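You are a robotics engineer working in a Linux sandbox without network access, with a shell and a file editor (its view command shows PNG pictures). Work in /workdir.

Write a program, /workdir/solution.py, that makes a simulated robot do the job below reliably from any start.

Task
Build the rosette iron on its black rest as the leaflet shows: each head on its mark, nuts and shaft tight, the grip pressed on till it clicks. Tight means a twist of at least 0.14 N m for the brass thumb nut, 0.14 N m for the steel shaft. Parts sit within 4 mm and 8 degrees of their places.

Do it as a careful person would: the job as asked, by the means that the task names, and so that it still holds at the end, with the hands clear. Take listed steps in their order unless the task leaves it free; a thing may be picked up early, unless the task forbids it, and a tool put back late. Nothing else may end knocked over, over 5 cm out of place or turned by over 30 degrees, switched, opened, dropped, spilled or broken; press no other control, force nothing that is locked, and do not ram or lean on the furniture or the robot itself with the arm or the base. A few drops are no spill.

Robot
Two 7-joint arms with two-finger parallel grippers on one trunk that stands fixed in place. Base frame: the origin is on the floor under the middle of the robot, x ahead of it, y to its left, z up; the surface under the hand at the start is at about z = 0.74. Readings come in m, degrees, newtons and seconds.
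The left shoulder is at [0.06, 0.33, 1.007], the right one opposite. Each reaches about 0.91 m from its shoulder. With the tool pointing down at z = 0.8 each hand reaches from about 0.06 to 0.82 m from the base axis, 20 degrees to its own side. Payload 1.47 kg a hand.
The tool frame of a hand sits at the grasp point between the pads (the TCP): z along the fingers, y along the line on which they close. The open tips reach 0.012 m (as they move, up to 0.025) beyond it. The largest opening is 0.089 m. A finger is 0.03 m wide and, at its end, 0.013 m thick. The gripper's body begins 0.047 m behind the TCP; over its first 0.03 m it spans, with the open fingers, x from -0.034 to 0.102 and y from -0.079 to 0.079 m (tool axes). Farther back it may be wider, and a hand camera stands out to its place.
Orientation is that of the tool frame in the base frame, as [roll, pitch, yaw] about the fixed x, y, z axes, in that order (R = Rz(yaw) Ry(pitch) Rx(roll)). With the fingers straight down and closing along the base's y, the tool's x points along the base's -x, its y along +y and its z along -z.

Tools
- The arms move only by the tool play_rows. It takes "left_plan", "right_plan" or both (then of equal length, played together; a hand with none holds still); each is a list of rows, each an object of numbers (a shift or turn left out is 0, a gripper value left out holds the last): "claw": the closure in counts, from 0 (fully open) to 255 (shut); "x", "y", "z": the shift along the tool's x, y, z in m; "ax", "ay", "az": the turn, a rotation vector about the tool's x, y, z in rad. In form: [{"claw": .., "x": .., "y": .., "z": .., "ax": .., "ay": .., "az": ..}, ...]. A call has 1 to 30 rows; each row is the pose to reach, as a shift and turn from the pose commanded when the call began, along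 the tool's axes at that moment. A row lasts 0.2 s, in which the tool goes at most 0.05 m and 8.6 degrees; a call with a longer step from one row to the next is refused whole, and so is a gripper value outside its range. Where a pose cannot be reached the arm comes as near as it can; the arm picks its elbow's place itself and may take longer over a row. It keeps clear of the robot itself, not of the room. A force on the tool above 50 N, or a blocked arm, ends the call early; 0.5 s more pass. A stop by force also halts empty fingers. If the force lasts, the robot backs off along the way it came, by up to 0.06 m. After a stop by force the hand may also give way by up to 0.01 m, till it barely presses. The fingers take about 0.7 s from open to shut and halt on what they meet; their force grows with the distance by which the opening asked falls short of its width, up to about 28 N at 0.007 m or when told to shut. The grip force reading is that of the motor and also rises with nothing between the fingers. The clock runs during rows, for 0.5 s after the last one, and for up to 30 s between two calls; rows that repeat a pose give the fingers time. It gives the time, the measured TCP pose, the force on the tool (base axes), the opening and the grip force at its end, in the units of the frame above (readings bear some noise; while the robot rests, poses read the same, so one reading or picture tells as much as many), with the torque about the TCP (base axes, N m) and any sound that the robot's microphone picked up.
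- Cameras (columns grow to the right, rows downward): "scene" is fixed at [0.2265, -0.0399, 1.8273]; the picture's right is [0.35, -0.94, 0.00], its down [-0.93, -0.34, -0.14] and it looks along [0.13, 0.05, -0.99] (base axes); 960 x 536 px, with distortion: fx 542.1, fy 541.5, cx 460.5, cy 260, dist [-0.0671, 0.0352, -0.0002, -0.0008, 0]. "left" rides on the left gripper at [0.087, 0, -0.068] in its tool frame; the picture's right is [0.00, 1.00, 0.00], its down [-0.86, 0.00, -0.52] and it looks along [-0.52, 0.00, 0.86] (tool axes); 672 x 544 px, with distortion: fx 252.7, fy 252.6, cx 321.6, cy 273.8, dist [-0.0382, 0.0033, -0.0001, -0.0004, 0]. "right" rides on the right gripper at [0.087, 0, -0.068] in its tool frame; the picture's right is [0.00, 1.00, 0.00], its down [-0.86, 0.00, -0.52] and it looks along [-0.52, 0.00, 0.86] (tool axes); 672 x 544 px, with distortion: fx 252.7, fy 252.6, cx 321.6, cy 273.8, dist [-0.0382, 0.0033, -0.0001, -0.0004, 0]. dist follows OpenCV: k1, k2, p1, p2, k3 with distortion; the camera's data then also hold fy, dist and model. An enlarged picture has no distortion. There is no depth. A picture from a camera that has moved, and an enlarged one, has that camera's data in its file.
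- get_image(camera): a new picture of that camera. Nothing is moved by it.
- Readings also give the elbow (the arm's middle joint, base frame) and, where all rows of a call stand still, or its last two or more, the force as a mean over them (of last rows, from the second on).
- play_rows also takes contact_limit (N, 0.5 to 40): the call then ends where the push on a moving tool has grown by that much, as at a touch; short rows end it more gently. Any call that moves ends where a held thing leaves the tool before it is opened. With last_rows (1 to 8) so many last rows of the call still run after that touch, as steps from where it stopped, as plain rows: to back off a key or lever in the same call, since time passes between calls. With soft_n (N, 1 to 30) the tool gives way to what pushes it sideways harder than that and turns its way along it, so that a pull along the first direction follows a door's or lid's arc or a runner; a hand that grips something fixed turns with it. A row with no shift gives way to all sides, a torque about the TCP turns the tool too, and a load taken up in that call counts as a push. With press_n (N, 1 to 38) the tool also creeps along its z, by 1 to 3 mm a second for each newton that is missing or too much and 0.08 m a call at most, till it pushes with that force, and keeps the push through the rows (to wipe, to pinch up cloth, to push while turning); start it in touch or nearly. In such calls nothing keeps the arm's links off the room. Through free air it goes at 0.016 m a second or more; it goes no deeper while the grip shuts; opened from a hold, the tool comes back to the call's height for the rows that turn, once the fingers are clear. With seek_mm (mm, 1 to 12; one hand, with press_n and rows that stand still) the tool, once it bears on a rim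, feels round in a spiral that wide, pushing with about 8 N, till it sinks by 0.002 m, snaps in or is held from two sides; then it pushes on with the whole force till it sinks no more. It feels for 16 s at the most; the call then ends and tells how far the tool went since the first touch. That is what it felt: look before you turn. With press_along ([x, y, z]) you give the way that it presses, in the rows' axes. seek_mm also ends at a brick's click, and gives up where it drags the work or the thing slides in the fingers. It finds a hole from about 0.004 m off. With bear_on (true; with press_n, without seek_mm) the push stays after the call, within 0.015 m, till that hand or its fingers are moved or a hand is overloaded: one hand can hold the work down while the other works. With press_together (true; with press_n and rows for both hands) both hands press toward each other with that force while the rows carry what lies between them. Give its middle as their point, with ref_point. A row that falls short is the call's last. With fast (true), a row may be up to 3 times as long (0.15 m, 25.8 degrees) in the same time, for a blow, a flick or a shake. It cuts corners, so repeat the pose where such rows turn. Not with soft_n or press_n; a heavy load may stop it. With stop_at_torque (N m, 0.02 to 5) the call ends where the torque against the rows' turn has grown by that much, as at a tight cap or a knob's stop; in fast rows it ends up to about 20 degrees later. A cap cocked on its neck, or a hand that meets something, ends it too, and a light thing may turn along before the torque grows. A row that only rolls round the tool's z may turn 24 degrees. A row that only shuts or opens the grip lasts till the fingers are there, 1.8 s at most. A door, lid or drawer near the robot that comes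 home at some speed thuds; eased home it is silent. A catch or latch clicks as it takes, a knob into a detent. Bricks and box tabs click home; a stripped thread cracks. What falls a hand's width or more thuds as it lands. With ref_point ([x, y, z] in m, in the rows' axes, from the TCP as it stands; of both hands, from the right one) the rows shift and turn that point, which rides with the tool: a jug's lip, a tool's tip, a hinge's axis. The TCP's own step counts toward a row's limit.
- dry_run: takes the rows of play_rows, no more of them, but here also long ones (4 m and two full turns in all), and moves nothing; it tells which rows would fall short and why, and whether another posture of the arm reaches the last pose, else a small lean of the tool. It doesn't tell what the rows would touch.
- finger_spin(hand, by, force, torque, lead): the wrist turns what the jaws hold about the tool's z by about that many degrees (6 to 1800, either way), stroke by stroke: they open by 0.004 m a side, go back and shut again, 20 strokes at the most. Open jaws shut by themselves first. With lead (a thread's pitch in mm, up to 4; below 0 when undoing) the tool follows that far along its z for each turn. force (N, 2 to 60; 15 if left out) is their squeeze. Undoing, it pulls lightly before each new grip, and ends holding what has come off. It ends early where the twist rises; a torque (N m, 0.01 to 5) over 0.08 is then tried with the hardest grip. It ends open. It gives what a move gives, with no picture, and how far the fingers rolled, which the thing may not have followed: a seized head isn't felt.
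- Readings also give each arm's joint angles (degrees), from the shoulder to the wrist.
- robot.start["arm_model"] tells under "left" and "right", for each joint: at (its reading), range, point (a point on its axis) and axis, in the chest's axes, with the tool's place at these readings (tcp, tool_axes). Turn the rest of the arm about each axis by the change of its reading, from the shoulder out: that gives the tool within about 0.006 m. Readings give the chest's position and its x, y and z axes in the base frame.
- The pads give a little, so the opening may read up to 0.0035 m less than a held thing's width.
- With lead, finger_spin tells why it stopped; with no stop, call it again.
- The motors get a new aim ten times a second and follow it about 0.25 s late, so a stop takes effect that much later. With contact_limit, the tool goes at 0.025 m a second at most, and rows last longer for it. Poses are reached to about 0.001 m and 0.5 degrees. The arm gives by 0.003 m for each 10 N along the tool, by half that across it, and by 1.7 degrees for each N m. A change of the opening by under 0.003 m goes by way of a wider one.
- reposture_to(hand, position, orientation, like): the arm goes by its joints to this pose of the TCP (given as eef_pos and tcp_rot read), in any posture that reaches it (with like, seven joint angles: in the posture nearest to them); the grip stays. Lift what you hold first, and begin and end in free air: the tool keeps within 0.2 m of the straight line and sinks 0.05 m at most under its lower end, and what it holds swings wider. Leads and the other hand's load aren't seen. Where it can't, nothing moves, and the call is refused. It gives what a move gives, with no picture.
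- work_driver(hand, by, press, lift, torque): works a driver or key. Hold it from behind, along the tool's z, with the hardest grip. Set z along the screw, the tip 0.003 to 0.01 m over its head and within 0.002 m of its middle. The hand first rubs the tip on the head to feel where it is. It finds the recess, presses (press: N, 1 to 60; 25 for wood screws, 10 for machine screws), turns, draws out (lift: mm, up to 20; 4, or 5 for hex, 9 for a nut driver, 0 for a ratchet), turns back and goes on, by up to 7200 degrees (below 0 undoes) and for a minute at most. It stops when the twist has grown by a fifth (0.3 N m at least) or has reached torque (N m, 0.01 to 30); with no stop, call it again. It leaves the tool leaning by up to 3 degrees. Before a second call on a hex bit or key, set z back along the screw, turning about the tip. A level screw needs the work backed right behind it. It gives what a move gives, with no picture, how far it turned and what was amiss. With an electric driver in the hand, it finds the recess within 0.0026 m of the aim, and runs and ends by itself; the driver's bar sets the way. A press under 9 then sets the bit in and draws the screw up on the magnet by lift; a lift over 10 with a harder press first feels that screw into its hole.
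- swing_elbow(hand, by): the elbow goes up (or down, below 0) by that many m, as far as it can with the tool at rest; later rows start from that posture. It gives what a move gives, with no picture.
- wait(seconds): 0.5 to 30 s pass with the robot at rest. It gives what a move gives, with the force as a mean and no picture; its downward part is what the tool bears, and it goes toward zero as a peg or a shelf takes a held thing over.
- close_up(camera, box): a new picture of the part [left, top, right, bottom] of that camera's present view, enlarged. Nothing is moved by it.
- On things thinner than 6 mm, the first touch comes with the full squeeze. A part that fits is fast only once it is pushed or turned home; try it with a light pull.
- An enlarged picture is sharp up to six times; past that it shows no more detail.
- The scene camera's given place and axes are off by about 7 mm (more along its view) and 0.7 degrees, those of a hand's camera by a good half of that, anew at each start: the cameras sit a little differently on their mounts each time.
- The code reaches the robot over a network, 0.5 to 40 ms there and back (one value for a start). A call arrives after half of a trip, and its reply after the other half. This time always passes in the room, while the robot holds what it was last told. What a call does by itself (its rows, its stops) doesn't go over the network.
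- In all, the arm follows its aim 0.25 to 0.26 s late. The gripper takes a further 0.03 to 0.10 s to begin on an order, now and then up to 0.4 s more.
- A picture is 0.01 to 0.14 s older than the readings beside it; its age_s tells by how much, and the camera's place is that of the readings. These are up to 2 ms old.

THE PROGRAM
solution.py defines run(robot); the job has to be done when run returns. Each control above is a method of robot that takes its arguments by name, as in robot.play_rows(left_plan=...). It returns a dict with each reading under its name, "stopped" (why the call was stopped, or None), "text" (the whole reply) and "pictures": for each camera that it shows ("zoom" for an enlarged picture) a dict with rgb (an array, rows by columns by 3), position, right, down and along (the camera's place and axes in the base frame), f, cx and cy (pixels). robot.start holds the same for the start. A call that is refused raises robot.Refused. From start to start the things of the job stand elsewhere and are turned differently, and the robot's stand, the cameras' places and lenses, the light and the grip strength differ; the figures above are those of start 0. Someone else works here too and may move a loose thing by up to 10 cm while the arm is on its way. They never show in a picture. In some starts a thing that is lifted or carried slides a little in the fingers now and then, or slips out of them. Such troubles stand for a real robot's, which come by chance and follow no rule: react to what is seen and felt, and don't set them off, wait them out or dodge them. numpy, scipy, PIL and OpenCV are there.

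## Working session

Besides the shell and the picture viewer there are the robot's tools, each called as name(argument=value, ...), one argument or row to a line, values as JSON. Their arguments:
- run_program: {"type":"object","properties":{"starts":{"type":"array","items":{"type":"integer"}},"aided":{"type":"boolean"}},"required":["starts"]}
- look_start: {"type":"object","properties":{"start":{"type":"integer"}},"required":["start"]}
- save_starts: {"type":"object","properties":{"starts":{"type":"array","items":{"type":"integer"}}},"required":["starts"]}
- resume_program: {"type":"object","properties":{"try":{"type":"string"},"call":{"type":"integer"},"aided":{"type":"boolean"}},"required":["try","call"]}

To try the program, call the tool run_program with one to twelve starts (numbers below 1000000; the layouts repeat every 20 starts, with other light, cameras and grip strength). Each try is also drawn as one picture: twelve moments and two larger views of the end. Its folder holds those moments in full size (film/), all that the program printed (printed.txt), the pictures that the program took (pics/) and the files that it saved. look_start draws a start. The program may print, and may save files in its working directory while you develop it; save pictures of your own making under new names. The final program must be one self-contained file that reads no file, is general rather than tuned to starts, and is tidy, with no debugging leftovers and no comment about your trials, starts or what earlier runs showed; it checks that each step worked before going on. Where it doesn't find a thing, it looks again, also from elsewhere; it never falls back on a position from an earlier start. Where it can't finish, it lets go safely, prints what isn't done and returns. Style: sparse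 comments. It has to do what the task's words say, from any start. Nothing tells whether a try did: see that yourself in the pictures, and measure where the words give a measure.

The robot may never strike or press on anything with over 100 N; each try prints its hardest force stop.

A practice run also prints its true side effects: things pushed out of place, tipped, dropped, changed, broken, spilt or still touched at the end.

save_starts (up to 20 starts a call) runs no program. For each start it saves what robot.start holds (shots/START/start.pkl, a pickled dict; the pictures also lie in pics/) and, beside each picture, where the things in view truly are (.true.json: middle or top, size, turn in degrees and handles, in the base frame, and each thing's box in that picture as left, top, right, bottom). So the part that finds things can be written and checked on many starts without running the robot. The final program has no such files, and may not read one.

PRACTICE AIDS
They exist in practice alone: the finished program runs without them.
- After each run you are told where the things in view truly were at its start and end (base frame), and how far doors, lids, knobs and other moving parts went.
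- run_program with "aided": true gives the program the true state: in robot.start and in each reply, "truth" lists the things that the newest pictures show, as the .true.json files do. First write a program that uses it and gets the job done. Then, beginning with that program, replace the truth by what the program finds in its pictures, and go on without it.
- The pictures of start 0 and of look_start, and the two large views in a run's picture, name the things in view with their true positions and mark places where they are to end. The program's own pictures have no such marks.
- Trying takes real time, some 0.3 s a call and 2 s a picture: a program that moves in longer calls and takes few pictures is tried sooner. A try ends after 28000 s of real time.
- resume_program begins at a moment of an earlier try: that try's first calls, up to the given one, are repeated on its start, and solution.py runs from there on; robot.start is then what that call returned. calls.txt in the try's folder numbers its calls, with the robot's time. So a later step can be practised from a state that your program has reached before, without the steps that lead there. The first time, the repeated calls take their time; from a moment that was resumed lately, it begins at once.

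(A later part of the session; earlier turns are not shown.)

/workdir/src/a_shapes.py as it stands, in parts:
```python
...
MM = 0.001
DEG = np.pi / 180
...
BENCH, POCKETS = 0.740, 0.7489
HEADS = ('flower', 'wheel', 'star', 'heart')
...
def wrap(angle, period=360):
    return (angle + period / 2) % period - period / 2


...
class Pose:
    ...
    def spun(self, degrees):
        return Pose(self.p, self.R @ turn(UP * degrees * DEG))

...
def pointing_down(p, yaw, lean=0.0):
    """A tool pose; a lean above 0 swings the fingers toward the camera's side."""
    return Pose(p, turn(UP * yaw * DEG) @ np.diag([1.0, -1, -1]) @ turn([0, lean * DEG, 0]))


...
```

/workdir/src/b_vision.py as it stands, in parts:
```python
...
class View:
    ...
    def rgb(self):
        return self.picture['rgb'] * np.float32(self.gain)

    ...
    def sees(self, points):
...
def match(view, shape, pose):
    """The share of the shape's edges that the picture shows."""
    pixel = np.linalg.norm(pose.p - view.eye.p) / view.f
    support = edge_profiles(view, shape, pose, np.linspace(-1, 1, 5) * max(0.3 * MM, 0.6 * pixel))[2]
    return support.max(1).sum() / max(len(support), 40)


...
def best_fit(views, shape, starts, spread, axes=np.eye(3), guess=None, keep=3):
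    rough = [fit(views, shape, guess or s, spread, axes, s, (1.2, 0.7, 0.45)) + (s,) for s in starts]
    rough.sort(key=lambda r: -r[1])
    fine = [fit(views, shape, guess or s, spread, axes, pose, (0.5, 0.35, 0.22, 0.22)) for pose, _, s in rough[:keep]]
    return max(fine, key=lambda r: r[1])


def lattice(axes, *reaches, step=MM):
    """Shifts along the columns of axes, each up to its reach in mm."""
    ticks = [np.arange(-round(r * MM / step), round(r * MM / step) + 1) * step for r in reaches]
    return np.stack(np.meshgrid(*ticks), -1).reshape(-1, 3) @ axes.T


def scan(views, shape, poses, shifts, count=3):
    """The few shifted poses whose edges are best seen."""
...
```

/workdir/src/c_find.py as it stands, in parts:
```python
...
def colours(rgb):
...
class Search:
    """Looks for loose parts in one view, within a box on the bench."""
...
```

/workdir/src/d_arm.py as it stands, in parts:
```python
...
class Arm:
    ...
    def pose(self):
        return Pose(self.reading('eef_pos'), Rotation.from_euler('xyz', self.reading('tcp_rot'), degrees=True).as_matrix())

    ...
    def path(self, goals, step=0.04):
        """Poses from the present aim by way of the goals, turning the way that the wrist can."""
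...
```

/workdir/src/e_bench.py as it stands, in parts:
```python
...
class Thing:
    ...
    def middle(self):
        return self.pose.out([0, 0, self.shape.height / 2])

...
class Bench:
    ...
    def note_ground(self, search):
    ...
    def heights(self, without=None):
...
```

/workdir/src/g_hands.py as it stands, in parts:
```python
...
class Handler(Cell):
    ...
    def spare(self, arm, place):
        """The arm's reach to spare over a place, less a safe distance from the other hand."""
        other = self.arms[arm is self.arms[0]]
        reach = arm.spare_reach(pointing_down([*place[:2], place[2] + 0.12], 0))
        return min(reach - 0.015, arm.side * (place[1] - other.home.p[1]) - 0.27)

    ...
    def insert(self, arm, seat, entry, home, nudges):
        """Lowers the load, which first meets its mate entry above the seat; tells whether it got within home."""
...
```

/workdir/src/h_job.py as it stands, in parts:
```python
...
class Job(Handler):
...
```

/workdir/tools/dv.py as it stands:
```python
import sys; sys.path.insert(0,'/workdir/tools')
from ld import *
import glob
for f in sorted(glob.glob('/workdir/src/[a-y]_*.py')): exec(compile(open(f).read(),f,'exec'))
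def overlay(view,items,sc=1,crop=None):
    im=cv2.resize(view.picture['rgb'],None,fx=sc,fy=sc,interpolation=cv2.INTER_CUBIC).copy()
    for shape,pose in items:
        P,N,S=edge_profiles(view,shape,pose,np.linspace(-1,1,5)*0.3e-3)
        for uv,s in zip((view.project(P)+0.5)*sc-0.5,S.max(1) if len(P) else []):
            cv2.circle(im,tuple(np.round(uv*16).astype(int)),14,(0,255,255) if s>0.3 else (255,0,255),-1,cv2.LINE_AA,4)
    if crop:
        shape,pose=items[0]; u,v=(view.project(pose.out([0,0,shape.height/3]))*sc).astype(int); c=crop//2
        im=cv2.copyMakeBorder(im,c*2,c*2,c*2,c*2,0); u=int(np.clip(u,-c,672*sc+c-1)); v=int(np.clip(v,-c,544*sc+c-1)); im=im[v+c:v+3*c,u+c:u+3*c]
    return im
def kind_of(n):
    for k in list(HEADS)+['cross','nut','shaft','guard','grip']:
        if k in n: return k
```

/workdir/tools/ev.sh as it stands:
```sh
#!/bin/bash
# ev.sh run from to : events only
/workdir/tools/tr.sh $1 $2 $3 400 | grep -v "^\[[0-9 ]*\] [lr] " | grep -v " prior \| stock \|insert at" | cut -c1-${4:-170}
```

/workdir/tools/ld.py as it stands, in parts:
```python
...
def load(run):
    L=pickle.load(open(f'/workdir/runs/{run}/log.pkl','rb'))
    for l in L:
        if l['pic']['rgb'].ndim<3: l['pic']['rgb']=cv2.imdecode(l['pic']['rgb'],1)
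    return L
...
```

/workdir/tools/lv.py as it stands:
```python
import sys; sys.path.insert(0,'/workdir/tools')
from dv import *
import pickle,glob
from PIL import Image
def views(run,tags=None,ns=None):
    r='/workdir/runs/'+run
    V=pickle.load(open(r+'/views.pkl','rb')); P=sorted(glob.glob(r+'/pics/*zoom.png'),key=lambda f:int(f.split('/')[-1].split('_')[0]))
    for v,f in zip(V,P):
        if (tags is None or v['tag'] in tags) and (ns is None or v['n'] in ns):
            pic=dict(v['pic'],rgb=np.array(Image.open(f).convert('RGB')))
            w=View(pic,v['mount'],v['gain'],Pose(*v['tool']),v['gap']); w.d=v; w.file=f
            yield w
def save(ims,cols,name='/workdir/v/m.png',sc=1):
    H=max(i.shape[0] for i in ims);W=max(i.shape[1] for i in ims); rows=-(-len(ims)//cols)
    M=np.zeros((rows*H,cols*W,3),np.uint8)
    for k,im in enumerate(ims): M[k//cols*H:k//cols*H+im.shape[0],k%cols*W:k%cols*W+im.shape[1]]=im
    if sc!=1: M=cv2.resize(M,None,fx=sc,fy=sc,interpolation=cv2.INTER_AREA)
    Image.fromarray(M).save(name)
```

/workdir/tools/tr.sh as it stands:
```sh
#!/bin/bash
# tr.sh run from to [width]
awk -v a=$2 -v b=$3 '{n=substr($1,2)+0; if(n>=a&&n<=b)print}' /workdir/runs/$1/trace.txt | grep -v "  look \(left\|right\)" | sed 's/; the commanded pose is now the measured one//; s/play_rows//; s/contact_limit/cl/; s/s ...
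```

```bash
cd /workdir; cat > tools/ja.py <<'EOF'
import sys,time; sys.path.insert(0,'/workdir/tools')
from lv import *
class R: pass
def job_at(run,n):
    s=int(run.split('start')[1]); r=R(); r.start=pickle.load(open(f'/workdir/shots/{s%20}/start.pkl','rb')); j=Job(r)
    V=pickle.load(open(f'/workdir/runs/{run}/views.pkl','rb')); V=[v for v in V if v['n']<=n]
    rest=Pose(*[v for v in V if v['rest']][-1]['rest']); j.bench=Bench(rest)
    for arm,away in zip(j.arms,(0.34,-0.48)):
        arm.home=pointing_down([0.42,rest.p[1]+away,1.04],0); arm.wall=j.bench.high[1]-5*MM; arm.aim=arm.home; arm.rest=rest
    for w in views(run,['look_over'],[v['n'] for v in V]): j.bench.note_ground(Search(w,j.bench.low,j.bench.high))
    v=V[-1]; j.last=v
    j.bench.loose=[Thing(k,Pose(p,R_),s) for k,p,R_,s in v['loose']]
    j.bench.built={k:Thing(a,Pose(p,R_)) for k,(a,p,R_) in v['built'].items()}
    for a in j.arms:
        if a.hand==v['hand']: a.aim=Pose(*v['tool'])
    return j
def hmap(j,name='/workdir/v/m.png'):
    H=j.bench.heights(); im=cv2.applyColorMap(np.uint8(np.clip(np.sqrt(np.maximum(H-BENCH,0)/0.15),0,1)*255),cv2.COLORMAP_JET)[...,::-1]
    im=np.ascontiguousarray(im.transpose(1,0,2)[::-1,::-1]); Image.fromarray(im).resize((im.shape[1]*3//2,im.shape[0]*3//2),0).save(name)
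EOF
python3 - <<'EOF'
import sys; sys.path.insert(0,'/workdir/tools')
from ja import *
for run,n in (('014_start48',337),('014_start54',388)):
    j=job_at(run,n)
    for t in j.bench.loose:
        print(t.kind,t.pose.p.round(3),round(t.pose.tilt),round(t.score,2),[round(j.spare(a,t.pose.p),3) for a in j.arms])
    print([(t['name'],t['centre'],t['tilt']) for t in j.last['truth'] if 'nut' in t['name']])
    hmap(j,f'/workdir/v/h{run[-2:]}.png')
a=[np.array(Image.open(f'/workdir/v/h{k}.png')) for k in (48,54)]
save(a,1,sc=0.8)
EOF
grep -n "TROUBLE" -B6 runs/014_start48/trace.txt | sed -n 1,8p | cut -c1-220
```

```text
guard [ 0.485 -0.239  0.745] 9 1.7 [np.float64(-0.17), np.float64(0.254)]
shaft [ 0.584 -0.093  0.746] 0 1.62 [np.float64(-0.023), np.float64(0.117)]
grip [0.454 0.252 0.742] 0 1.23 [np.float64(0.286), np.float64(-0.041)]
nut [ 0.402 -0.196  0.736] 10 2.5 [np.float64(-0.126), np.float64(0.32)]
[('brass thumb nut', [0.49, 0.179, 0.805], 0), ('brass thumb nut', [0.41, 0.18, 0.805], 0), ('brass thumb nut', [0.49, 0.1, 0.805], 0), ('brass thumb nut', [0.403, -0.192, 0.754], 0)]
grip [0.659 0.047 0.742] 0 1.53 [np.float64(0.032), np.float64(-0.013)]
shaft [ 0.636 -0.143  0.746] 0 1.35 [np.float64(-0.05), np.float64(0.087)]
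nut [ 0.593 -0.229  0.735] 13 2.56 [np.float64(-0.109), np.float64(0.15)]
guard [ 0.616 -0.32   0.741] 1 1.74 [np.float64(-0.201), np.float64(0.136)]
[('brass thumb nut', [0.541, 0.051, 0.805], 0), ('brass thumb nut', [0.461, 0.13, 0.805], 0), ('brass thumb nut', [0.596, -0.224, 0.754], 0), ('brass thumb nut', [0.54, 0.13, 0.805], 0)]
196-[139 218]   look left pick f 1505.0
197-[139 218]   measure nut [332.8  80.8 739.4] yaw 0.7 tilt 0.0 score 0.39 ERR [-0.2 -0.2 -0.6] tyaw -0.0 ttilt 0
198-[140 224]      l play_rows 14  [333.4  82.4 872.2] [-178.7, -1.2, -97.4] F [0.0, 0.7, 0.6] Mz -0.02 gap 0.0355 q [9, -15, 34, 147, 12, 44, -65] 
199-[141 228]      l play_rows 14  [334.6  80.1 815.5] [-180.0, 0.0, -179.0] F [-0.5, -0.4, -0.2] Mz -0.01 gap 0.0355 q [19, -3, 24, 148, 2, 34, -138] 
200-[142 231]      l play_rows 13 {'contact_limit': 4} [334.2  80.6 765.6] [-180.0, -0.1, -179.4] F [0.7, 0.8, -0.3] Mz -0.01 gap 0.0355 q [19, 7, 22, 150, -6, 24, -133] 
201-[143 232]      l play_rows 1  [334.1  80.7 765.5] [-180.0, -0.1, -179.4] F [-0.6, -0.5, 0.2] Mz -0.03 gap 0.0204 q [19, 7, 22, 150, -6, 24, -133] 
202:[143 232] TROUBLE the left hand has no room or reach there
--
```

View /workdir/v/m.png

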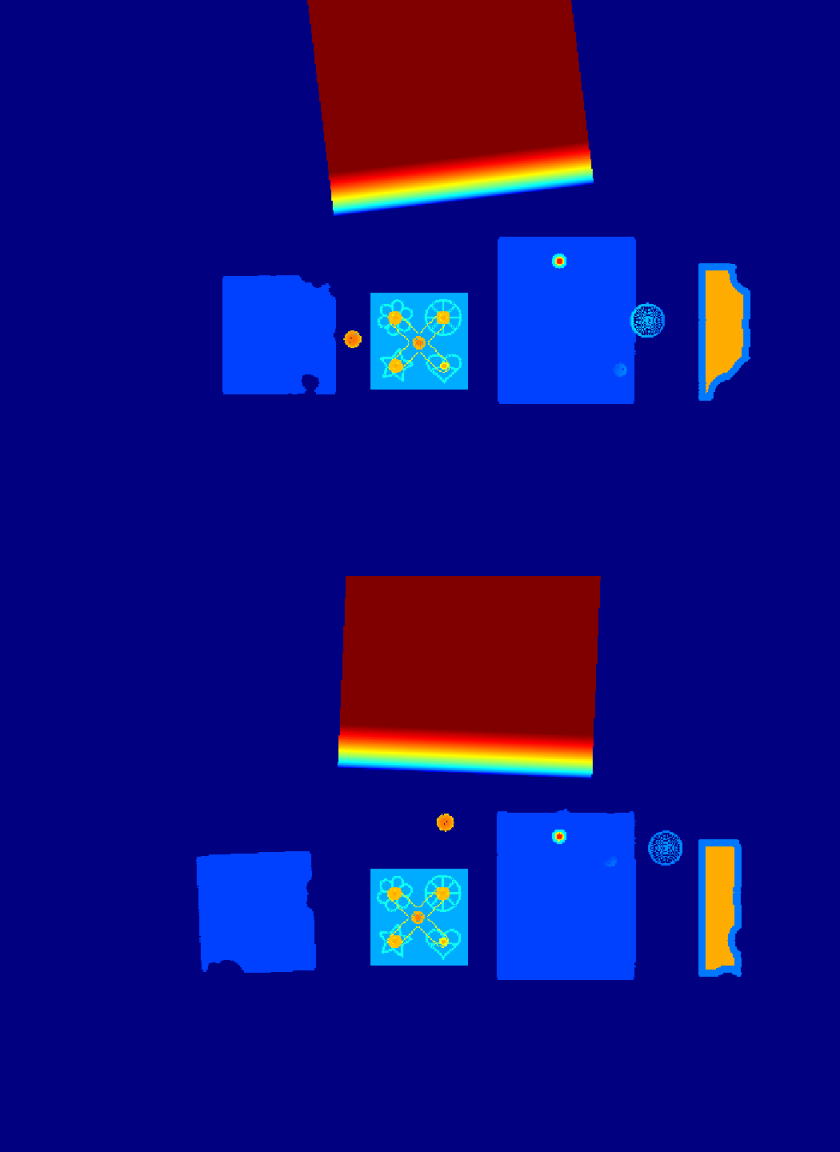

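```bash
cd /workdir; grep -l "left the tool" runs/*/trace.txt runs/*/printed.txt 2>/dev/null | tr '\n' ' '; echo; for r in runs/01[234]_*; do grep -h "left the tool" $r/trace.txt 2>/dev/null | grep -v TROUBLE | sed "s#^#${r:5} #" | cut -c1-120; done; tools/ev.sh 014_start59 100 175 150
```

```text
runs/013_start22/trace.txt runs/013_start26/trace.txt runs/013_start29/trace.txt runs/013_start34/trace.txt runs/014_start43/trace.txt runs/014_start59/trace.txt runs/013_start22/printed.txt runs/013_start26/printed.txt runs/014_start43/printed.txt runs/014_start59/printed.txt 
013_start22 [227 411]      l play_rows 10  [463.5 -41.8 874.6] [-179.5, -0.1, -74.5] F [1.4, 0.3, 0.2] Mz 0.03 gap 0.000
013_start22 [236 429]      r play_rows 18  [ 586.7 -273.4  886.6] [-179.9, 0.0, -60.2] F [-1.2, 1.7, -0.1] Mz 0.02 gap 0
013_start22 [294 527]      r play_rows 9  [502.5 -83.4 874.4] [179.7, -0.1, -59.3] F [0.0, 1.8, 0.3] Mz 0.01 gap 0.0002 
013_start26 [184 370]      r play_rows 21  [ 644.  -343.8  917.4] [-179.7, -0.2, -16.2] F [0.3, 1.6, 1.5] Mz 0.01 gap 0.
013_start26 [457 979]      r play_rows 13  [ 469.  -129.4  908. ] [-179.9, 0.0, -17.2] F [-1.6, 3.4, 0.3] Mz 0.02 gap 0.
013_start26 [559 1152]      r play_rows 17  [402.1 -13.8 989.5] [-179.8, 0.1, -0.1] F [-0.5, 0.5, -0.4] Mz 0.02 gap 0.0 
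013_start29 [200 352]      l play_rows 11 {'stop_at_torque': 0.08, 'press_n': 3} [540.6 132.2 821.5] [-179.8, -0.1, 34.0
013_start29 [204 356]      l play_rows 21 {'stop_at_torque': 0.12, 'press_n': 3} [540.2 131.7 819. ] [179.8, -0.2, 31.1]
013_start34 [198 348]      l play_rows 11 {'stop_at_torque': 0.08, 'press_n': 3} [540.7 129.5 824.3] [-179.6, -0.3, 97.5
014_start43 [94 144]      l play_rows 12  [413.9 180.3 823.3] [-179.9, 0.2, 11.9] F [-0.4, -0.6, 0.1] Mz 0.03 gap 0.0 q 
014_start59 [113 184]      r play_rows 16  [ 365.7 -207.4  882.6] [-179.5, -5.4, 85.4] F [0.2, 0.3, 0.0] Mz 0.03 gap 0.0
014_start59 [148 250]      l play_rows 12  [454.8 104.1 875.6] [-180.0, -0.7, -8.4] F [0.4, -0.3, 0.2] Mz 0.03 gap 0.0 q
014_start59 [158 266]      l play_rows 11  [378.4 135.6 875.4] [180.0, -0.6, 30.5] F [-0.2, 0.6, 0.3] Mz -0.03 gap 0.000
014_start59 [352 671]      r play_rows 9  [528.7 -61.1 846.7] [178.9, -37.7, -31.0] F [-1.7, 0.0, -3.1] Mz 0.07 gap 0.0 
014_start59 [505 948]      r play_rows 12  [486.8 -63.1 911.2] [-179.9, 0.2, 40.3] F [-2.2, 2.9, 0.2] Mz -0.01 gap 0.000
[101 165] inserted True off [ 0.6 -0.2 0.2] yaw 0.2 tilt 0.2
[104 167] DONE the heart head cpu 33
[104 167] STEP the cross
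[109 177] measure cross [ 356.2 -280.8 746.1] yaw 84.1 tilt 7.1 score 0.69 ERR [ 0.3 0.3 -1. ] tyaw -0.1 ttilt 7
[113 184] TROUBLE the right arm did not get through: stop 7 : the held thing left the tool
[129 211] measure cross [ 357.3 -282. 746.1] yaw 83.9 tilt 7.0 score 0.70 ERR [ 0.3 0.2 -0. ] tyaw 0.1 ttilt 7
[134 220] hold cross [ 0.2 0.3 31.3] yaw -0.3 tilt 179.7 score 0.50 ERR [ 0.5 -0.2 -0.9] tyaw -0.2 ttilt 0
[134 220] locate flower [440.6 130.4 749. ] yaw 0.1 tilt 0.1 score 0.64 ERR [-0.4 0.4 0. ] tyaw -0.1 ttilt 0
[134 220] locate wheel [440.4 50.3 749. ] yaw -0.1 tilt 0.0 score 0.21 ERR [-0.6 0.3 -0. ] tyaw 0.1 ttilt 0
[134 220] locate star [360.9 130.9 749. ] yaw 71.7 tilt 0.1 score 0.67 ERR [-2.1 -0. -0. ] tyaw 0.3 ttilt 0
[134 220] locate heart [359.9 50.5 749. ] yaw 0.1 tilt 0.0 score 0.20 ERR [ 4.9 -0.5 -0. ] tyaw -0.1 ttilt 0
[136 225] inserted True off [-0.2 0.8 -0.1] yaw 0.1 tilt 0.3
[139 227] locate cross [399.8 91.3 794.9] yaw 89.6 tilt 0.1 score 0.59 ERR [-0.2 0.3 -0.1] tyaw -0.6 ttilt 0
[139 227] DONE the cross cpu 42
[139 227] STEP the nut on the star head
[144 238] measure nut [565. 70.5 739.4] yaw 0.3 tilt 0.0 score 0.38 ERR [ 0. 0.5 -0.6] tyaw 0.0 ttilt 0
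[148 250] TROUBLE the left arm did not get through: stop 8 : the held thing left the tool
[154 257] measure nut [559.5 123.3 740.3] yaw -0.0 tilt 8.2 score 0.45 ERR [0.8 0.7 0.2] tyaw -0.0 ttilt 180
[158 266] TROUBLE the left arm did not get through: stop 10 : the held thing left the tool
[164 274] measure nut [539.8 130.7 739.4] yaw -0.4 tilt 7.6 score 0.45 ERR [ 0.3 1.2 -0.6] tyaw 0.0 ttilt 180
[169 283] hold nut [-10.6 0.7 28.5] yaw 59.8 tilt 179.8 score 0.37 ERR [ 0.6 0.4 -1.2] tyaw 0.0 ttilt 173
[169 283] locate star [360.7 131. 749. ] yaw 71.8 tilt 0.1 score 0.52 ERR [-2.3 0. -0. ] tyaw 0.2 ttilt 0
[172 288] inserted True off [1.1 0.2 3.1] yaw 0.0 tilt 0.1
[172 288] SCREW star nut push 6 jaws [0. 0.67 0. ]
[173 288] PEEK start [('starhea', [0.363, 0.131, 0.782], -90.0, 0), ('steelcro', [0.4, 0.091, 0.81], 90.0, 0), ('thumbnut', [0.36, 0.131, 0.809], -38.
```

```bash
cd /workdir; tools/tr.sh 014_start59 338 372 190 | grep -v stock; cat runs/014_start59/printed.txt | head -20
```

```text
[338 641] PEEK 10 stop [('hearthea', [0.356, 0.051, 0.782], -99.0, 0), ('steelcro', [0.4, 0.09, 0.81], 91.0, 0), ('thumbnut', [0.361, 0.05, 0.805], 156.0, 0)]
[339 642] l 4 [360.5 50.7 861. ] [179.4, -0.3, 11.2] F [-0.7, -0.3, 0.2] Mz -0.01 gap 0.0295 q [20, -3, 23, 139, 2, 43, 53] 
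[340 642] PEEK end [('hearthea', [0.356, 0.051, 0.782], -99.0, 0), ('steelcro', [0.4, 0.09, 0.81], 91.0, 0), ('thumbnut', [0.361, 0.05, 0.805], 156.0, 0)]
[341 642] locate heart [361.3 50.2 749.1] yaw -9.3 tilt 0.0 score 0.35 ERR [ 5.3 -0.8 0.1] tyaw 0.3 ttilt 0
[341 642] DONE the nut on the heart head cpu 68
[341 642] STEP the nut on the wheel head
[342 646] l 14 [ 421.6 422.6 1040.1] [179.9, 0.2, 0.0] F [0.6, 0.8, 0.0] Mz 0.0 gap 0.0295 q [2, -21, -14, 125, -5, 76, -10] 
[343 648] r 10 [ 553.5 -143.4 952.5] [-179.9, 0.0, 44.5] F [0.8, 0.4, 0.8] Mz -0.03 gap 0.0325 q [4, 12, 18, 105, -4, 64, -21] 
[345 652] r 6 [ 584.5 -112.4 814.3] [176.2, 0.6, 44.7] F [0.0, 1.1, 0.1] Mz 0.01 gap 0.0359 q [10, 30, 15, 104, -15, 47, -11] 
[346 652] measure nut [ 578.2 -118.2 746.1] yaw 0.4 tilt 45.4 score 0.34 ERR [0.4 0.2 0.3] tyaw 0.0 ttilt 44
[347 660] r 13 [ 583.2 -118.6 815.1] [179.9, -2.4, -7.5] F [-1.2, -0.3, -1.2] Mz 0.02 gap 0.0362 q [15, 28, 8, 107, -8, 44, 35] 
[348 663] r 11 {'cl': 4} [ 584.5 -120. 773.1] [179.9, -2.4, -7.5] F [0.4, -0.3, 0.4] Mz 0.03 gap 0.036 q [15, 32, 8, 108, -8, 39, 36] stop 11 : TOUCH got
[349 664] r 1 [ 584.6 -120. 774.2] [179.9, -2.5, -7.5] F [0.3, -0.6, 0.8] Mz 0.02 gap 0.0363 q [15, 32, 8, 108, -8, 39, 36] 
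[350 665] r 1 [ 585.4 -119.6 775.4] [179.9, -2.5, -7.4] F [0.3, 1.1, 2.2] Mz -0.01 gap 0.0211 q [15, 32, 8, 108, -8, 39, 36] 
[351 669] r 15 [541. -66.2 806.9] [179.9, -37.9, -32.1] F [0.0, 0.4, 1.5] Mz 0.0 gap 0.0211 q [40, 25, -2, 118, -61, 41, 120] stop 15 : the force on the tool passed its limit at 50 N (the re
[351 669] TROUBLE the right arm did not get through: stop 15 : the force on the tool passed its limit at 50 N (the readings are from after the stop)
[352 671] r 9 [528.7 -61.1 846.7] [178.9, -37.7, -31.0] F [-1.7, 0.0, -3.1] Mz 0.07 gap 0.0 q [40, 19, 1, 120, -56, 45, 115] stop 7 : the held thing left the tool
[352 671] TROUBLE the right arm did not get through: stop 7 : the held thing left the tool
[353 673] r 9 [ 504.3 -44.3 1006.6] [-179.5, -0.3, -31.6] F [0.2, 0.1, 0.4] Mz -0.02 gap 0.0 q [28, 10, 6, 99, -1, 71, 65] 
[354 674] r 2 [ 503.5 -45.3 1002.5] [180.0, 0.2, -31.1] F [-0.5, 0.3, -0.1] Mz 0.01 gap 0.0 q [28, 10, 6, 99, -1, 71, 64] 
[356 679] r 8 [514.4 54.1 952.9] [179.9, -0.2, -75.1] F [-0.1, 0.5, 0.4] Mz -0.03 gap 0.0 q [38, 25, 3, 86, -2, 69, 116] 
[358 682] r 7 [526.3 9.2 814.9] [-179.2, -0.1, -75.0] F [0.1, 1.1, 0.3] Mz -0.01 gap 0.036 q [35, 30, 2, 102, -2, 47, 112] 
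[359 682] measure nut [524.4 17. 741. ] yaw -0.2 tilt 0.0 score 0.33 ERR [ 0.4 -0. 1. ] tyaw 0.0 ttilt 180
[360 688] r 2 [527.5 7.2 814.8] [-179.9, 0.0, -75.1] F [-0.1, -0.6, -0.1] Mz 0.0 gap 0.036 q [34, 30, 2, 102, -1, 48, 112] 
[361 691] r 12 {'cl': 4} [527.3 7.4 768.1] [-179.9, -0.1, -75.1] F [-0.6, -0.8, 1.0] Mz 0.02 gap 0.036 q [34, 35, 2, 102, -2, 42, 112] 
[362 692] r 1 [527.2 7.4 767.9] [-179.9, -0.1, -75.0] F [-0.1, 0.2, 0.5] Mz -0.01 gap 0.0209 q [34, 35, 2, 102, -2, 42, 112] 
[363 694] r 9 [445.7 41.4 870.4] [-179.8, -0.2, -59.9] F [0.0, 0.8, 0.4] Mz 0.01 gap 0.0209 q [38, 18, 6, 110, -3, 52, 106] 
[364 694] prior [-10. 0.1 26.9] yaw -74.8 tilt 179.9
[364 694] hold nut [-9.7 0.2 27. ] yaw -74.8 tilt 179.6 score 0.32 ERR [ 0.3 -0.3 -0.1] tyaw 0.0 ttilt 180
[364 694] locate wheel [441.1 49.6 748.9] yaw 0.3 tilt 0.0 score 0.56 ERR [ 0.1 -0.4 -0.1] tyaw -0.3 ttilt 0
[364 694] insert at [441.1 49.6 798.9] yaw 15.0 tilt 0.0
[365 696] r 3 [446.4 42. 844.8] [-179.8, -0.2, -59.9] F [0.2, -0.1, -0.1] Mz 0.02 gap 0.0209 q [39, 21, 6, 111, -3, 48, 106] 
[366 697] r 9 {'cl': 3} [446.4 41.8 842.2] [-179.8, -0.2, -59.9] F [-0.2, -0.5, -0.4] Mz 0.01 gap 0.0209 q [39, 21, 6, 111, -3, 48, 106] stop 4 : TOUCH got
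[367 698] r 8 {'cl': 4} [446.3 41.8 841.9] [-179.8, -0.2, -59.9] F [-0.3, -0.2, -0.1] Mz 0.0 gap 0.0209 q [39, 21, 6, 111, -3, 48, 106] stop 3 : TOUCH got
[368 699] r 7 {'cl': 5} [446.3 41.7 841.8] [-179.8, -0.2, -59.9] F [0.3, -0.7, -0.4] Mz 0.0 gap 0.0209 q [39, 21, 6, 111, -3, 48, 106] stop 3 : TOUCH got
[369 700] r 1 [445.9 41.3 851.6] [-179.8, -0.2, -59.9] F [0.1, 0.2, -0.4] Mz -0.04 gap 0.0209 q [39, 20, 6, 111, -3, 49, 106] 
[369 700] inserted False off [-0.1 0. 25.7] yaw -0.1 tilt 0.2
[370 701] r 3 [446.6 41.5 869.8] [-179.8, -0.2, -59.9] F [-0.5, -0.4, -0.1] Mz 0.02 gap 0.0205 q [38, 19, 6, 110, -3, 52, 106] 
[371 701] prior [-9.7 0.2 27. ] yaw -74.8 tilt 179.6
[371 701] hold nut [-10. 0.1 27.1] yaw -74.8 tilt 179.5 score 0.32 ERR [0.7 0.3 0.4] tyaw 0.0 ttilt 178
[371 701] locate wheel [440.8 50. 748.9] yaw 0.3 tilt 0.1 score 0.56 ERR [-0.2 -0. -0.1] tyaw -0.3 ttilt 0
[371 701] insert at [440.8 50. 798.9] yaw 75.0 tilt 0.0
[372 704] r 9 [451.6 50.2 844.6] [-179.7, 0.5, 0.0] F [-0.1, -0.2, 0.0] Mz 0.03 gap 0.0205 q [31, 23, 15, 108, -7, 50, 49] 
the cross: the right arm did not get through: stopped in row 7 (right hand): the held thing left the tool; the commanded pose is now the measured one
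the nut on the star head: the left arm did not get through: stopped in row 8 (left hand): the held thing left the tool; the commanded pose is now the measured one
the nut on the star head: the left arm did not get through: stopped in row 10 (left hand): the held thing left the tool; the commanded pose is now the measured one
the nut on the wheel head: the right arm did not get through: stopped in row 15 (right hand): the force on the tool passed its limit at 50 N (the readings are from after the stop); the commanded pose is now the measured one
the nut on the wheel head: the right arm did not get through: stopped in row 7 (right hand): the held thing left the tool; the commanded pose is now the measured one
the nut on the wheel head: the nut did not go home
the shaft: the right arm did not get through: stopped in row 7 (right hand): the held thing left the tool; the commanded pose is now the measured one
halted
t 953.0 calls 509 cpu 96
```

```bash
cd /workdir; cat > /tmp/t1.py <<'EOF'
import sys; sys.path.insert(0,'/workdir/tools')
from ja import *
ims=[];E=[]
for s in (40,41,44,46,47,58):
  for w in views(f'014_start{s}',['peek']):
    b={k:Thing(a,Pose(p,R_)) for k,(a,p,R_) in w.d['built'].items()}
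    if 'shaft' in b or w.tool.p[2]>0.835: continue
    k=min(HEADS,key=lambda k:np.hypot(*(b[k].pose.p-w.tool.p)[:2])); h=b[k]
    T=[t for t in w.d['truth'] if k in t['name']]
    if not T: continue
    t0=time.time()
    starts=scan([w],h.shape,[h.pose.spun(y) for y in np.arange(0,h.shape.period,3)],lattice(np.eye(3),1,1,0),3)
    pose,sc=best_fit([w],h.shape,starts,(1,1,0.2,0.2,0.2,4))
    e=wrap(T[0]['yaw']+90-pose.yaw,h.shape.period); cam=np.arctan2(*(w.eye.p-h.pose.p)[1::-1])/DEG; out=np.arctan2(*(h.pose.p-b['cross'].pose.p)[1::-1])/DEG
    E.append((k,abs(wrap(cam-out)),e,sc))
    if abs(e)>2 or len(E)%40==1: ims.append(overlay(w,[(h.shape,pose)])); print(s,w.d['n'],k,'cam',round(wrap(cam-out)),'err',round(e,1),'score',round(sc,2),round(time.time()-t0,1))
for k in HEADS:
    for lo,hi in ((0,60),(60,120),(120,181)):
        a=np.array([e[2:] for e in E if e[0]==k and lo<=e[1]<hi])
        if len(a): print(k,lo,len(a),'max err',np.abs(a[:,0]).max().round(1),'score',a[:,1].min().round(2),np.median(a[:,1]).round(2))
save(ims[:6],3,sc=0.6)
EOF
python3 /tmp/t1.py
```

```text
40 150 flower cam -88 err 0.1 score 0.54 0.4
41 348 wheel cam 151 err 0.5 score 0.39 0.6
46 213 star cam -24 err 0.2 score 0.57 0.3
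58 175 flower cam 124 err -0.4 score 0.42 0.5
flower 0 15 max err 0.4 score 0.52 0.55
flower 60 8 max err 0.4 score 0.49 0.51
flower 120 13 max err 0.5 score 0.32 0.37
wheel 0 2 max err 0.4 score 0.57 0.57
wheel 60 14 max err 0.5 score 0.53 0.55
wheel 120 20 max err 0.6 score 0.35 0.39
star 0 19 max err 0.6 score 0.55 0.6
star 60 5 max err 0.5 score 0.44 0.46
star 120 12 max err 0.5 score 0.34 0.44
heart 0 12 max err 0.6 score 0.49 0.53
heart 60 4 max err 0.4 score 0.5 0.52
heart 120 19 max err 0.7 score 0.33 0.45
```

View /workdir/v/m.png

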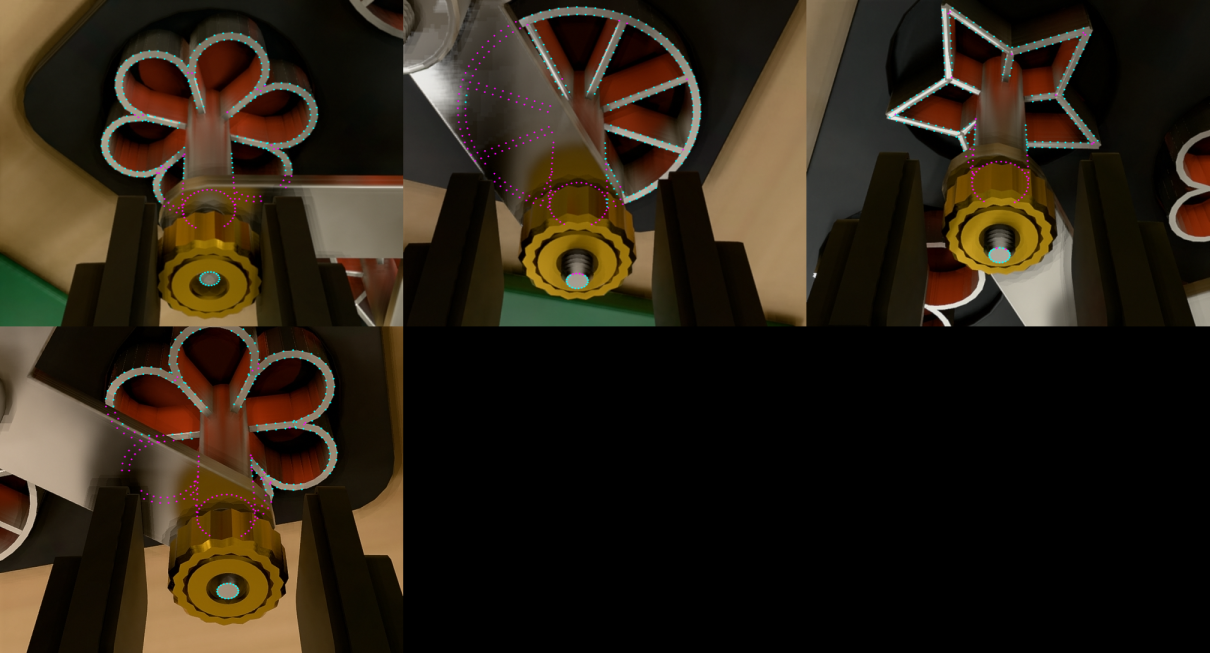

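```bash
cd /workdir; cat > /tmp/t2.py <<'EOF'
import sys; sys.path.insert(0,'/workdir/tools')
from ja import *
ims=[]
FL=np.diag([1.,-1,-1])
for s in (59,40,41,44,46,47,58):
  V=list(views(f'014_start{s}',['look_over','pick']))
  for a,w in zip(V,V[1:]):
    if w.d['tag']!='pick': continue
    L=[Thing(k,Pose(p,R_),sc) for k,p,R_,sc in w.d['loose']]
    th=min(L,key=lambda t:np.hypot(*(t.middle-w.tool.p)[:2]))
    if th.kind not in('nut','guard'): continue
    T=min([t for t in w.d['truth'] if th.kind in t['name']] or [None],key=lambda t:t and np.linalg.norm(th.middle-t['centre']))
    if T is None or np.linalg.norm(th.middle-T['centre'])>0.02: continue
    out=[]
    for R_ in (np.eye(3),FL):
        p0=Pose(th.middle,R_)*Pose([0,0,-th.shape.height/2])
        starts=scan([a,w],th.shape,[p0],lattice(np.eye(3),4,4,9),3)
        p,sc=best_fit([a,w],th.shape,starts,(4,4,4,3,3,3),keep=2)
        out+=[f'{match(a,th.shape,p):.2f} {match(w,th.shape,p):.2f} z{Thing(th.kind,p).middle[2]*1e3-T["centre"][2]*1e3:5.1f} t{p.tilt:4.0f}']
        if (T['tilt']>150 and len(ims)<4) or (s==40 and len(ims)<6): ims.append(overlay(w,[(th.shape,p)],crop=400))
    print(s,w.d['n'],th.kind,'true',T['tilt'],' | '.join(out))
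save(ims[:6],3,sc=1)
EOF
python3 /tmp/t2.py
```

```text
59 144 nut true 0 0.44 0.39 z -0.6 t   0 | 0.44 0.28 z  0.1 t 173
59 154 nut true 180 0.46 0.45 z  0.2 t   8 | 0.44 0.57 z  0.7 t 179
59 164 nut true 180 0.50 0.45 z -0.6 t   7 | 0.49 0.56 z -0.1 t 179
59 240 nut true 0 0.33 0.40 z -0.3 t   1 | 0.31 0.37 z  0.8 t 175
59 292 nut true 0 0.50 0.33 z -0.0 t   1 | 0.47 0.29 z  0.9 t 176
59 346 nut true 44 0.23 0.24 z  0.3 t   3 | 0.23 0.19 z -1.0 t 174
59 359 nut true 180 0.33 0.33 z  0.9 t   1 | 0.33 0.43 z  0.7 t 180
59 424 nut true 179 0.49 0.46 z -0.7 t   8 | 0.48 0.57 z  0.2 t 178
40 131 nut true 0 0.36 0.35 z -0.6 t   1 | 0.32 0.29 z -0.4 t 179
40 142 nut true 0 0.36 0.38 z -0.0 t   0 | 0.34 0.32 z  0.7 t 173
40 195 nut true 0 0.57 0.48 z  0.2 t   1 | 0.54 0.42 z  0.5 t 174
40 271 nut true 0 0.53 0.60 z  1.2 t   2 | 0.47 0.56 z  0.3 t 175
40 323 nut true 0 0.59 0.60 z -0.4 t   1 | 0.54 0.54 z -0.0 t 175
40 416 guard true 0 0.60 0.60 z  0.2 t   1 | 0.64 0.57 z -2.1 t 179
41 187 nut true 0 0.42 0.37 z  0.4 t   1 | 0.40 0.35 z  0.8 t 176
41 241 nut true 0 0.45 0.40 z  0.2 t   0 | 0.41 0.36 z  0.9 t 174
41 306 nut true 0 0.51 0.57 z -0.3 t   1 | 0.50 0.51 z  0.1 t 175
41 362 nut true 0 0.44 0.39 z -0.3 t   0 | 0.42 0.28 z -0.3 t 177
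41 459 guard true 0 0.65 0.63 z -0.2 t   0 | 0.70 0.67 z -2.5 t 180
44 134 nut true 0 0.60 0.36 z -0.2 t   1 | 0.57 0.33 z  0.4 t 177
44 189 nut true 0 0.40 0.39 z -0.8 t   0 | 0.39 0.33 z -0.5 t 179
44 242 nut true 0 0.59 0.40 z -0.4 t   1 | 0.54 0.36 z -0.2 t 178
44 296 nut true 46 0.23 0.22 z -4.3 t   5 | 0.23 0.22 z  1.4 t 172
44 303 nut true 46 0.30 0.29 z -3.0 t  10 | 0.28 0.30 z  0.4 t 170
44 316 nut true 0 0.54 0.42 z -0.0 t   2 | 0.51 0.38 z  0.5 t 173
44 417 guard true 0 0.75 0.67 z  0.4 t   1 | 0.73 0.55 z -1.8 t 179
46 123 nut true 0 0.53 0.56 z -0.3 t   1 | 0.51 0.52 z -0.5 t 174
46 175 nut true 0 0.37 0.38 z  0.2 t   0 | 0.36 0.35 z  1.0 t 176
46 229 nut true 0 0.51 0.56 z -0.3 t   2 | 0.49 0.53 z -0.6 t 174
46 281 nut true 0 0.51 0.56 z  0.4 t   1 | 0.49 0.52 z  0.3 t 174
46 389 guard true 9 0.50 0.53 z  0.5 t   8 | 0.64 0.52 z -1.6 t 172
47 160 nut true 0 0.50 0.37 z -1.3 t   2 | 0.50 0.33 z -0.9 t 174
47 214 nut true 0 0.51 0.44 z -0.7 t   1 | 0.50 0.42 z -0.0 t 176
47 283 nut true 0 0.45 0.42 z -0.1 t   0 | 0.44 0.37 z  0.3 t 173
47 296 nut true 0 0.54 0.57 z -0.2 t   2 | 0.51 0.54 z  0.2 t 175
47 350 nut true 0 0.55 0.59 z  0.1 t   0 | 0.54 0.51 z  0.7 t 175
47 444 guard true 0 0.65 0.64 z -0.1 t   0 | 0.70 0.68 z -2.4 t 180
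58 139 nut true 0 0.40 0.38 z -0.1 t   1 | 0.41 0.35 z  0.4 t 173
58 212 nut true 0 0.57 0.40 z -0.6 t   1 | 0.54 0.31 z -0.2 t 178
58 265 nut true 0 0.60 0.39 z -0.0 t   1 | 0.58 0.36 z  0.8 t 174
58 319 nut true 35 0.32 0.14 z -4.5 t   4 | 0.29 0.18 z -2.7 t 173
58 332 nut true 0 0.56 0.40 z -0.2 t   1 | 0.52 0.35 z  0.0 t 179
58 437 guard true 10 0.61 0.53 z -0.4 t  10 | 0.71 0.56 z -2.5 t 170
```

View /workdir/v/m.png

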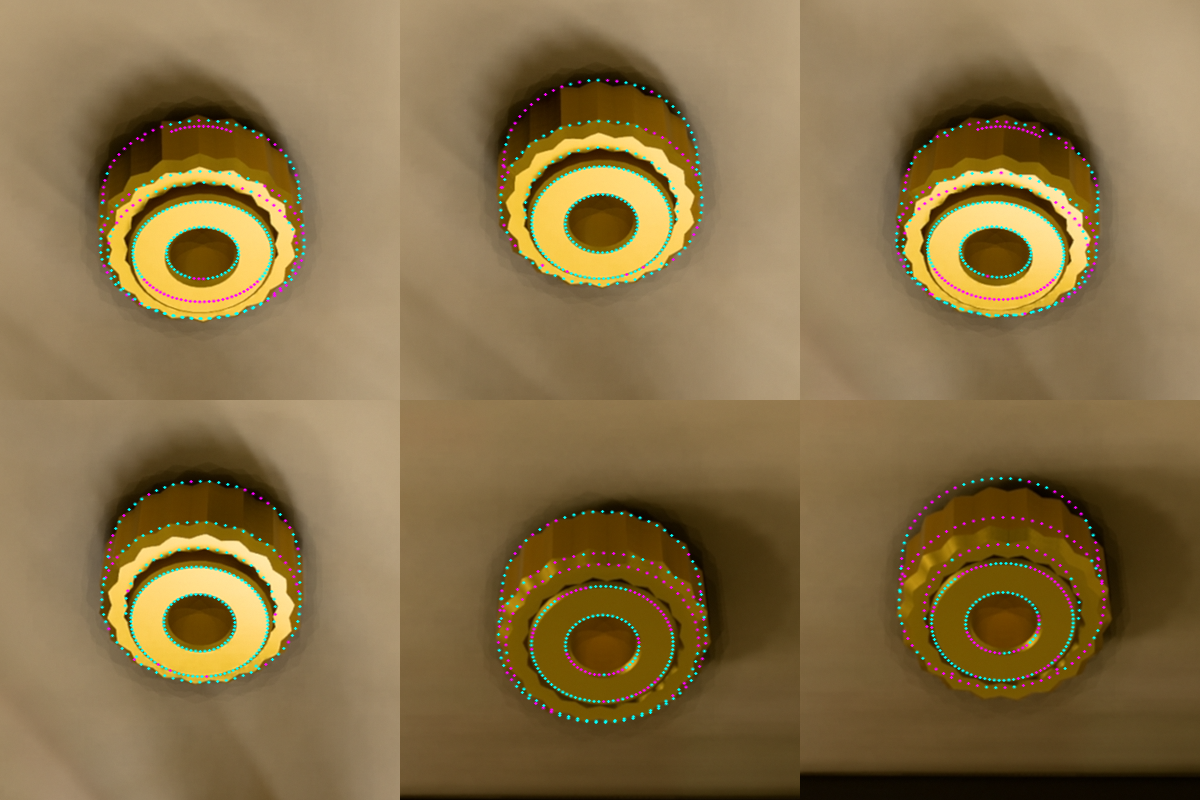

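```bash
cd /workdir; cat > /tmp/t3.py <<'EOF'
import sys; sys.path.insert(0,'/workdir/tools')
from ja import *
ims=[]
FL=np.diag([1.,-1,-1])
for s,n in ((41,459),(58,437)):
  V=list(views(f'014_start{s}',['look_over','pick']))
  for a,w in zip(V,V[1:]):
    if w.d['n']!=n: continue
    L=[Thing(k,Pose(p,R_),sc) for k,p,R_,sc in w.d['loose']]
    th=min(L,key=lambda t:np.hypot(*(t.middle-w.tool.p)[:2]))
    ims.append(w.picture['rgb'])
    for R_ in (np.eye(3),FL):
        p0=Pose(th.middle,R_)*Pose([0,0,-th.shape.height/2])
        starts=scan([a,w],th.shape,[p0],lattice(np.eye(3),4,4,9),3)
        p,sc=best_fit([a,w],th.shape,starts,(4,4,4,3,3,3),keep=2)
        ims.append(overlay(w,[(th.shape,p)]))
save(ims[:6],3,sc=0.7)
EOF
python3 /tmp/t3.py
```

```text
(no output)
```

View /workdir/v/m.png

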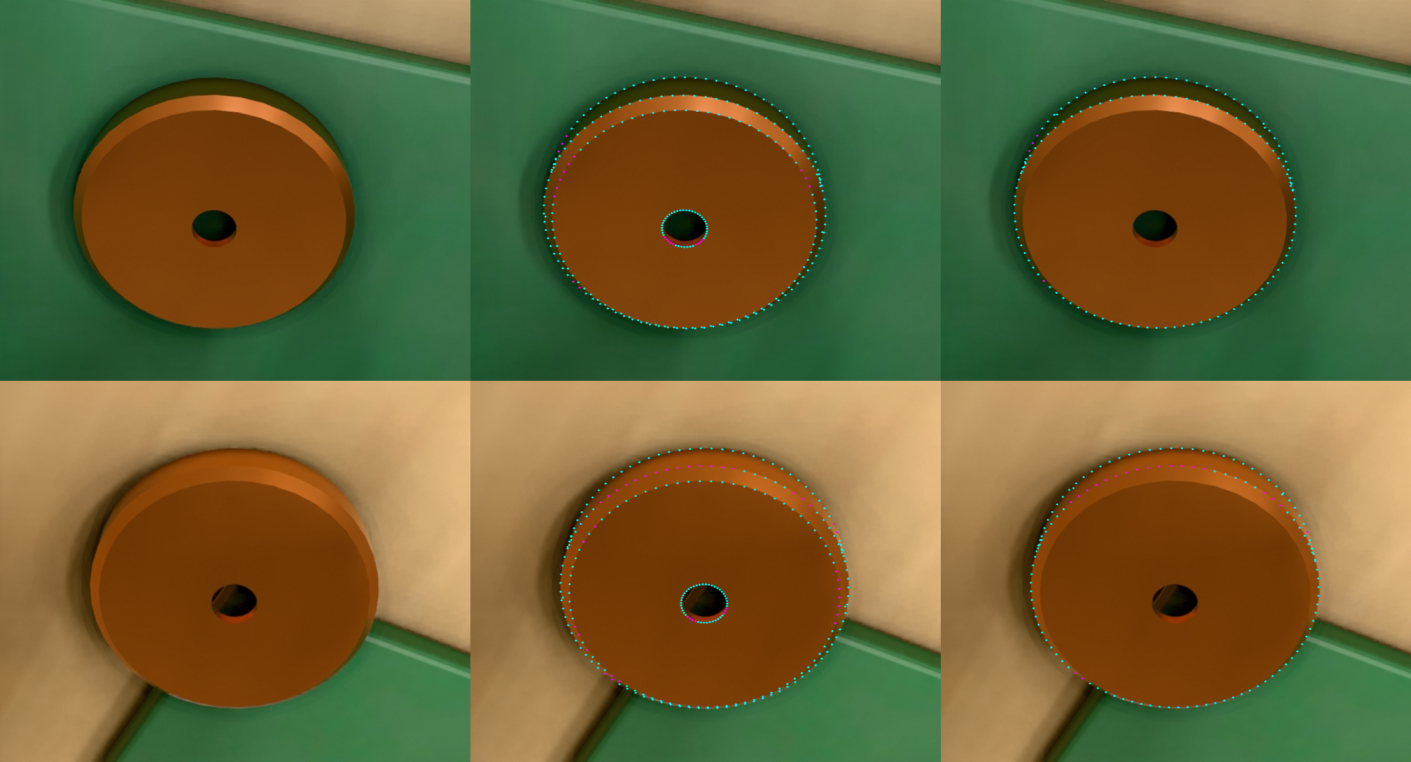

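```bash
cd /workdir; cat > /tmp/t4.py <<'EOF'
import sys; sys.path.insert(0,'/workdir/tools')
from ja import *
ims=[]
for w in views('014_start43',['look_over']):
    if 94<w.d['n']<140:
        T=[t for t in w.d['truth'] if 'star' in t['name']]
        if T and w.sees(np.array([T[0]['centre']])).all() and len(ims)<4:
            print(w.d['n'],T[0]['centre'],T[0]['tilt'],T[0]['yaw'])
            c=colours(w.rgb); m=np.zeros(w.rgb.shape,np.uint8)+255
            for k,col in (('wood',(120,90,40)),('green',(0,120,0)),('blue',(0,0,200)),('white',(180,180,180)),('red',(200,0,0)),('brass',(230,200,0)),('orange',(255,120,0))): m[c[k]]=col
            ims+=[w.picture['rgb'],m]
save(ims,2,sc=0.9)
EOF
python3 /tmp/t4.py; tools/tr.sh 014_start43 84 97 170
```

```text
96 [0.341, 0.242, 0.753] 113 118.0
98 [0.341, 0.242, 0.753] 113 118.0
[84 127] DONE the wheel head cpu 21
[84 127] STEP the star head
[85 130] l 11 [428.1 356.4 983.9] [-180.0, 0.2, 4.0] F [0.3, 0.5, -0.2] Mz 0.01 gap 0.0239 q [0, -20, -4, 134, -1, 66, 1] 
[86 131] l 2 [427.7 354. 982.8] [-180.0, 0.2, 3.9] F [0.4, 0.2, -0.3] Mz 0.03 gap 0.0239 q [0, -20, -4, 134, -1, 66, 1] 
[87 131] stock nut 0.374 0.027 1.59, grip 0.586 0.110 2.06, cross 0.475 -0.105 1.99, guard 0.528 -0.267 1.83, shaft 0.585 -0.093 1.36, nut 0.430 -0.184 2.60, nut 0.667 -0
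[88 134] l 6 [465.2 358.3 848.7] [179.8, 0.0, 4.4] F [0.9, -0.3, -0.6] Mz 0.01 gap 0.0357 q [0, -1, -4, 140, 0, 41, 0] 
[89 135] l 2 [470.1 359.6 847. ] [179.8, 0.0, 4.4] F [-0.1, 0.3, -0.1] Mz 0.0 gap 0.0357 q [0, 0, -4, 139, 0, 41, 0] 
[90 135] measure star [468.1 358.5 744.4] yaw 64.3 tilt 0.0 score 0.61 ERR [ 2.1 -2.5 -0.6] tyaw -0.3 ttilt 0
[91 137] l 2 [468.5 358.8 844.1] [179.8, 0.0, 4.4] F [-0.4, 0.7, 0.1] Mz -0.01 gap 0.0357 q [0, 0, -4, 140, 0, 41, 0] 
[92 140] l 14 {'cl': 4} [470. 360.1 787.9] [179.8, 0.0, 4.4] F [0.6, -0.4, -0.3] Mz 0.0 gap 0.0357 q [0, 8, -4, 141, 2, 31, -1] 
[93 141] l 1 [470. 360. 787.9] [179.8, 0.0, 4.4] F [-0.1, -0.7, 0.4] Mz 0.03 gap 0.0117 q [0, 8, -4, 141, 2, 31, -1] 
[94 144] l 12 [413.9 180.3 823.3] [-179.9, 0.2, 11.9] F [-0.4, -0.6, 0.1] Mz 0.03 gap 0.0 q [11, -2, 12, 145, 1, 36, 34] heard: thud | stop 12 : the held thing left the t
[94 144] TROUBLE the left arm did not get through: stop 12 : the held thing left the tool
[95 147] l 8 [ 385. 172.2 1003.5] [-180.0, 0.2, 11.9] F [-0.5, -0.2, -1.0] Mz 0.0 gap 0.0 q [12, -23, 12, 133, 5, 70, 33] 
[96 147] stock nut 0.374 0.026 1.95, grip 0.586 0.110 2.06, cross 0.475 -0.105 1.99, guard 0.528 -0.267 1.83, shaft 0.585 -0.093 1.36, nut 0.430 -0.184 2.60, nut 0.667 -0
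[97 151] l 11 [ 408. 204.2 1032.1] [180.0, 0.0, 79.9] F [-0.1, 0.4, 0.4] Mz 0.01 gap 0.0 q [-2, -22, 18, 127, 7, 74, 93] 
```

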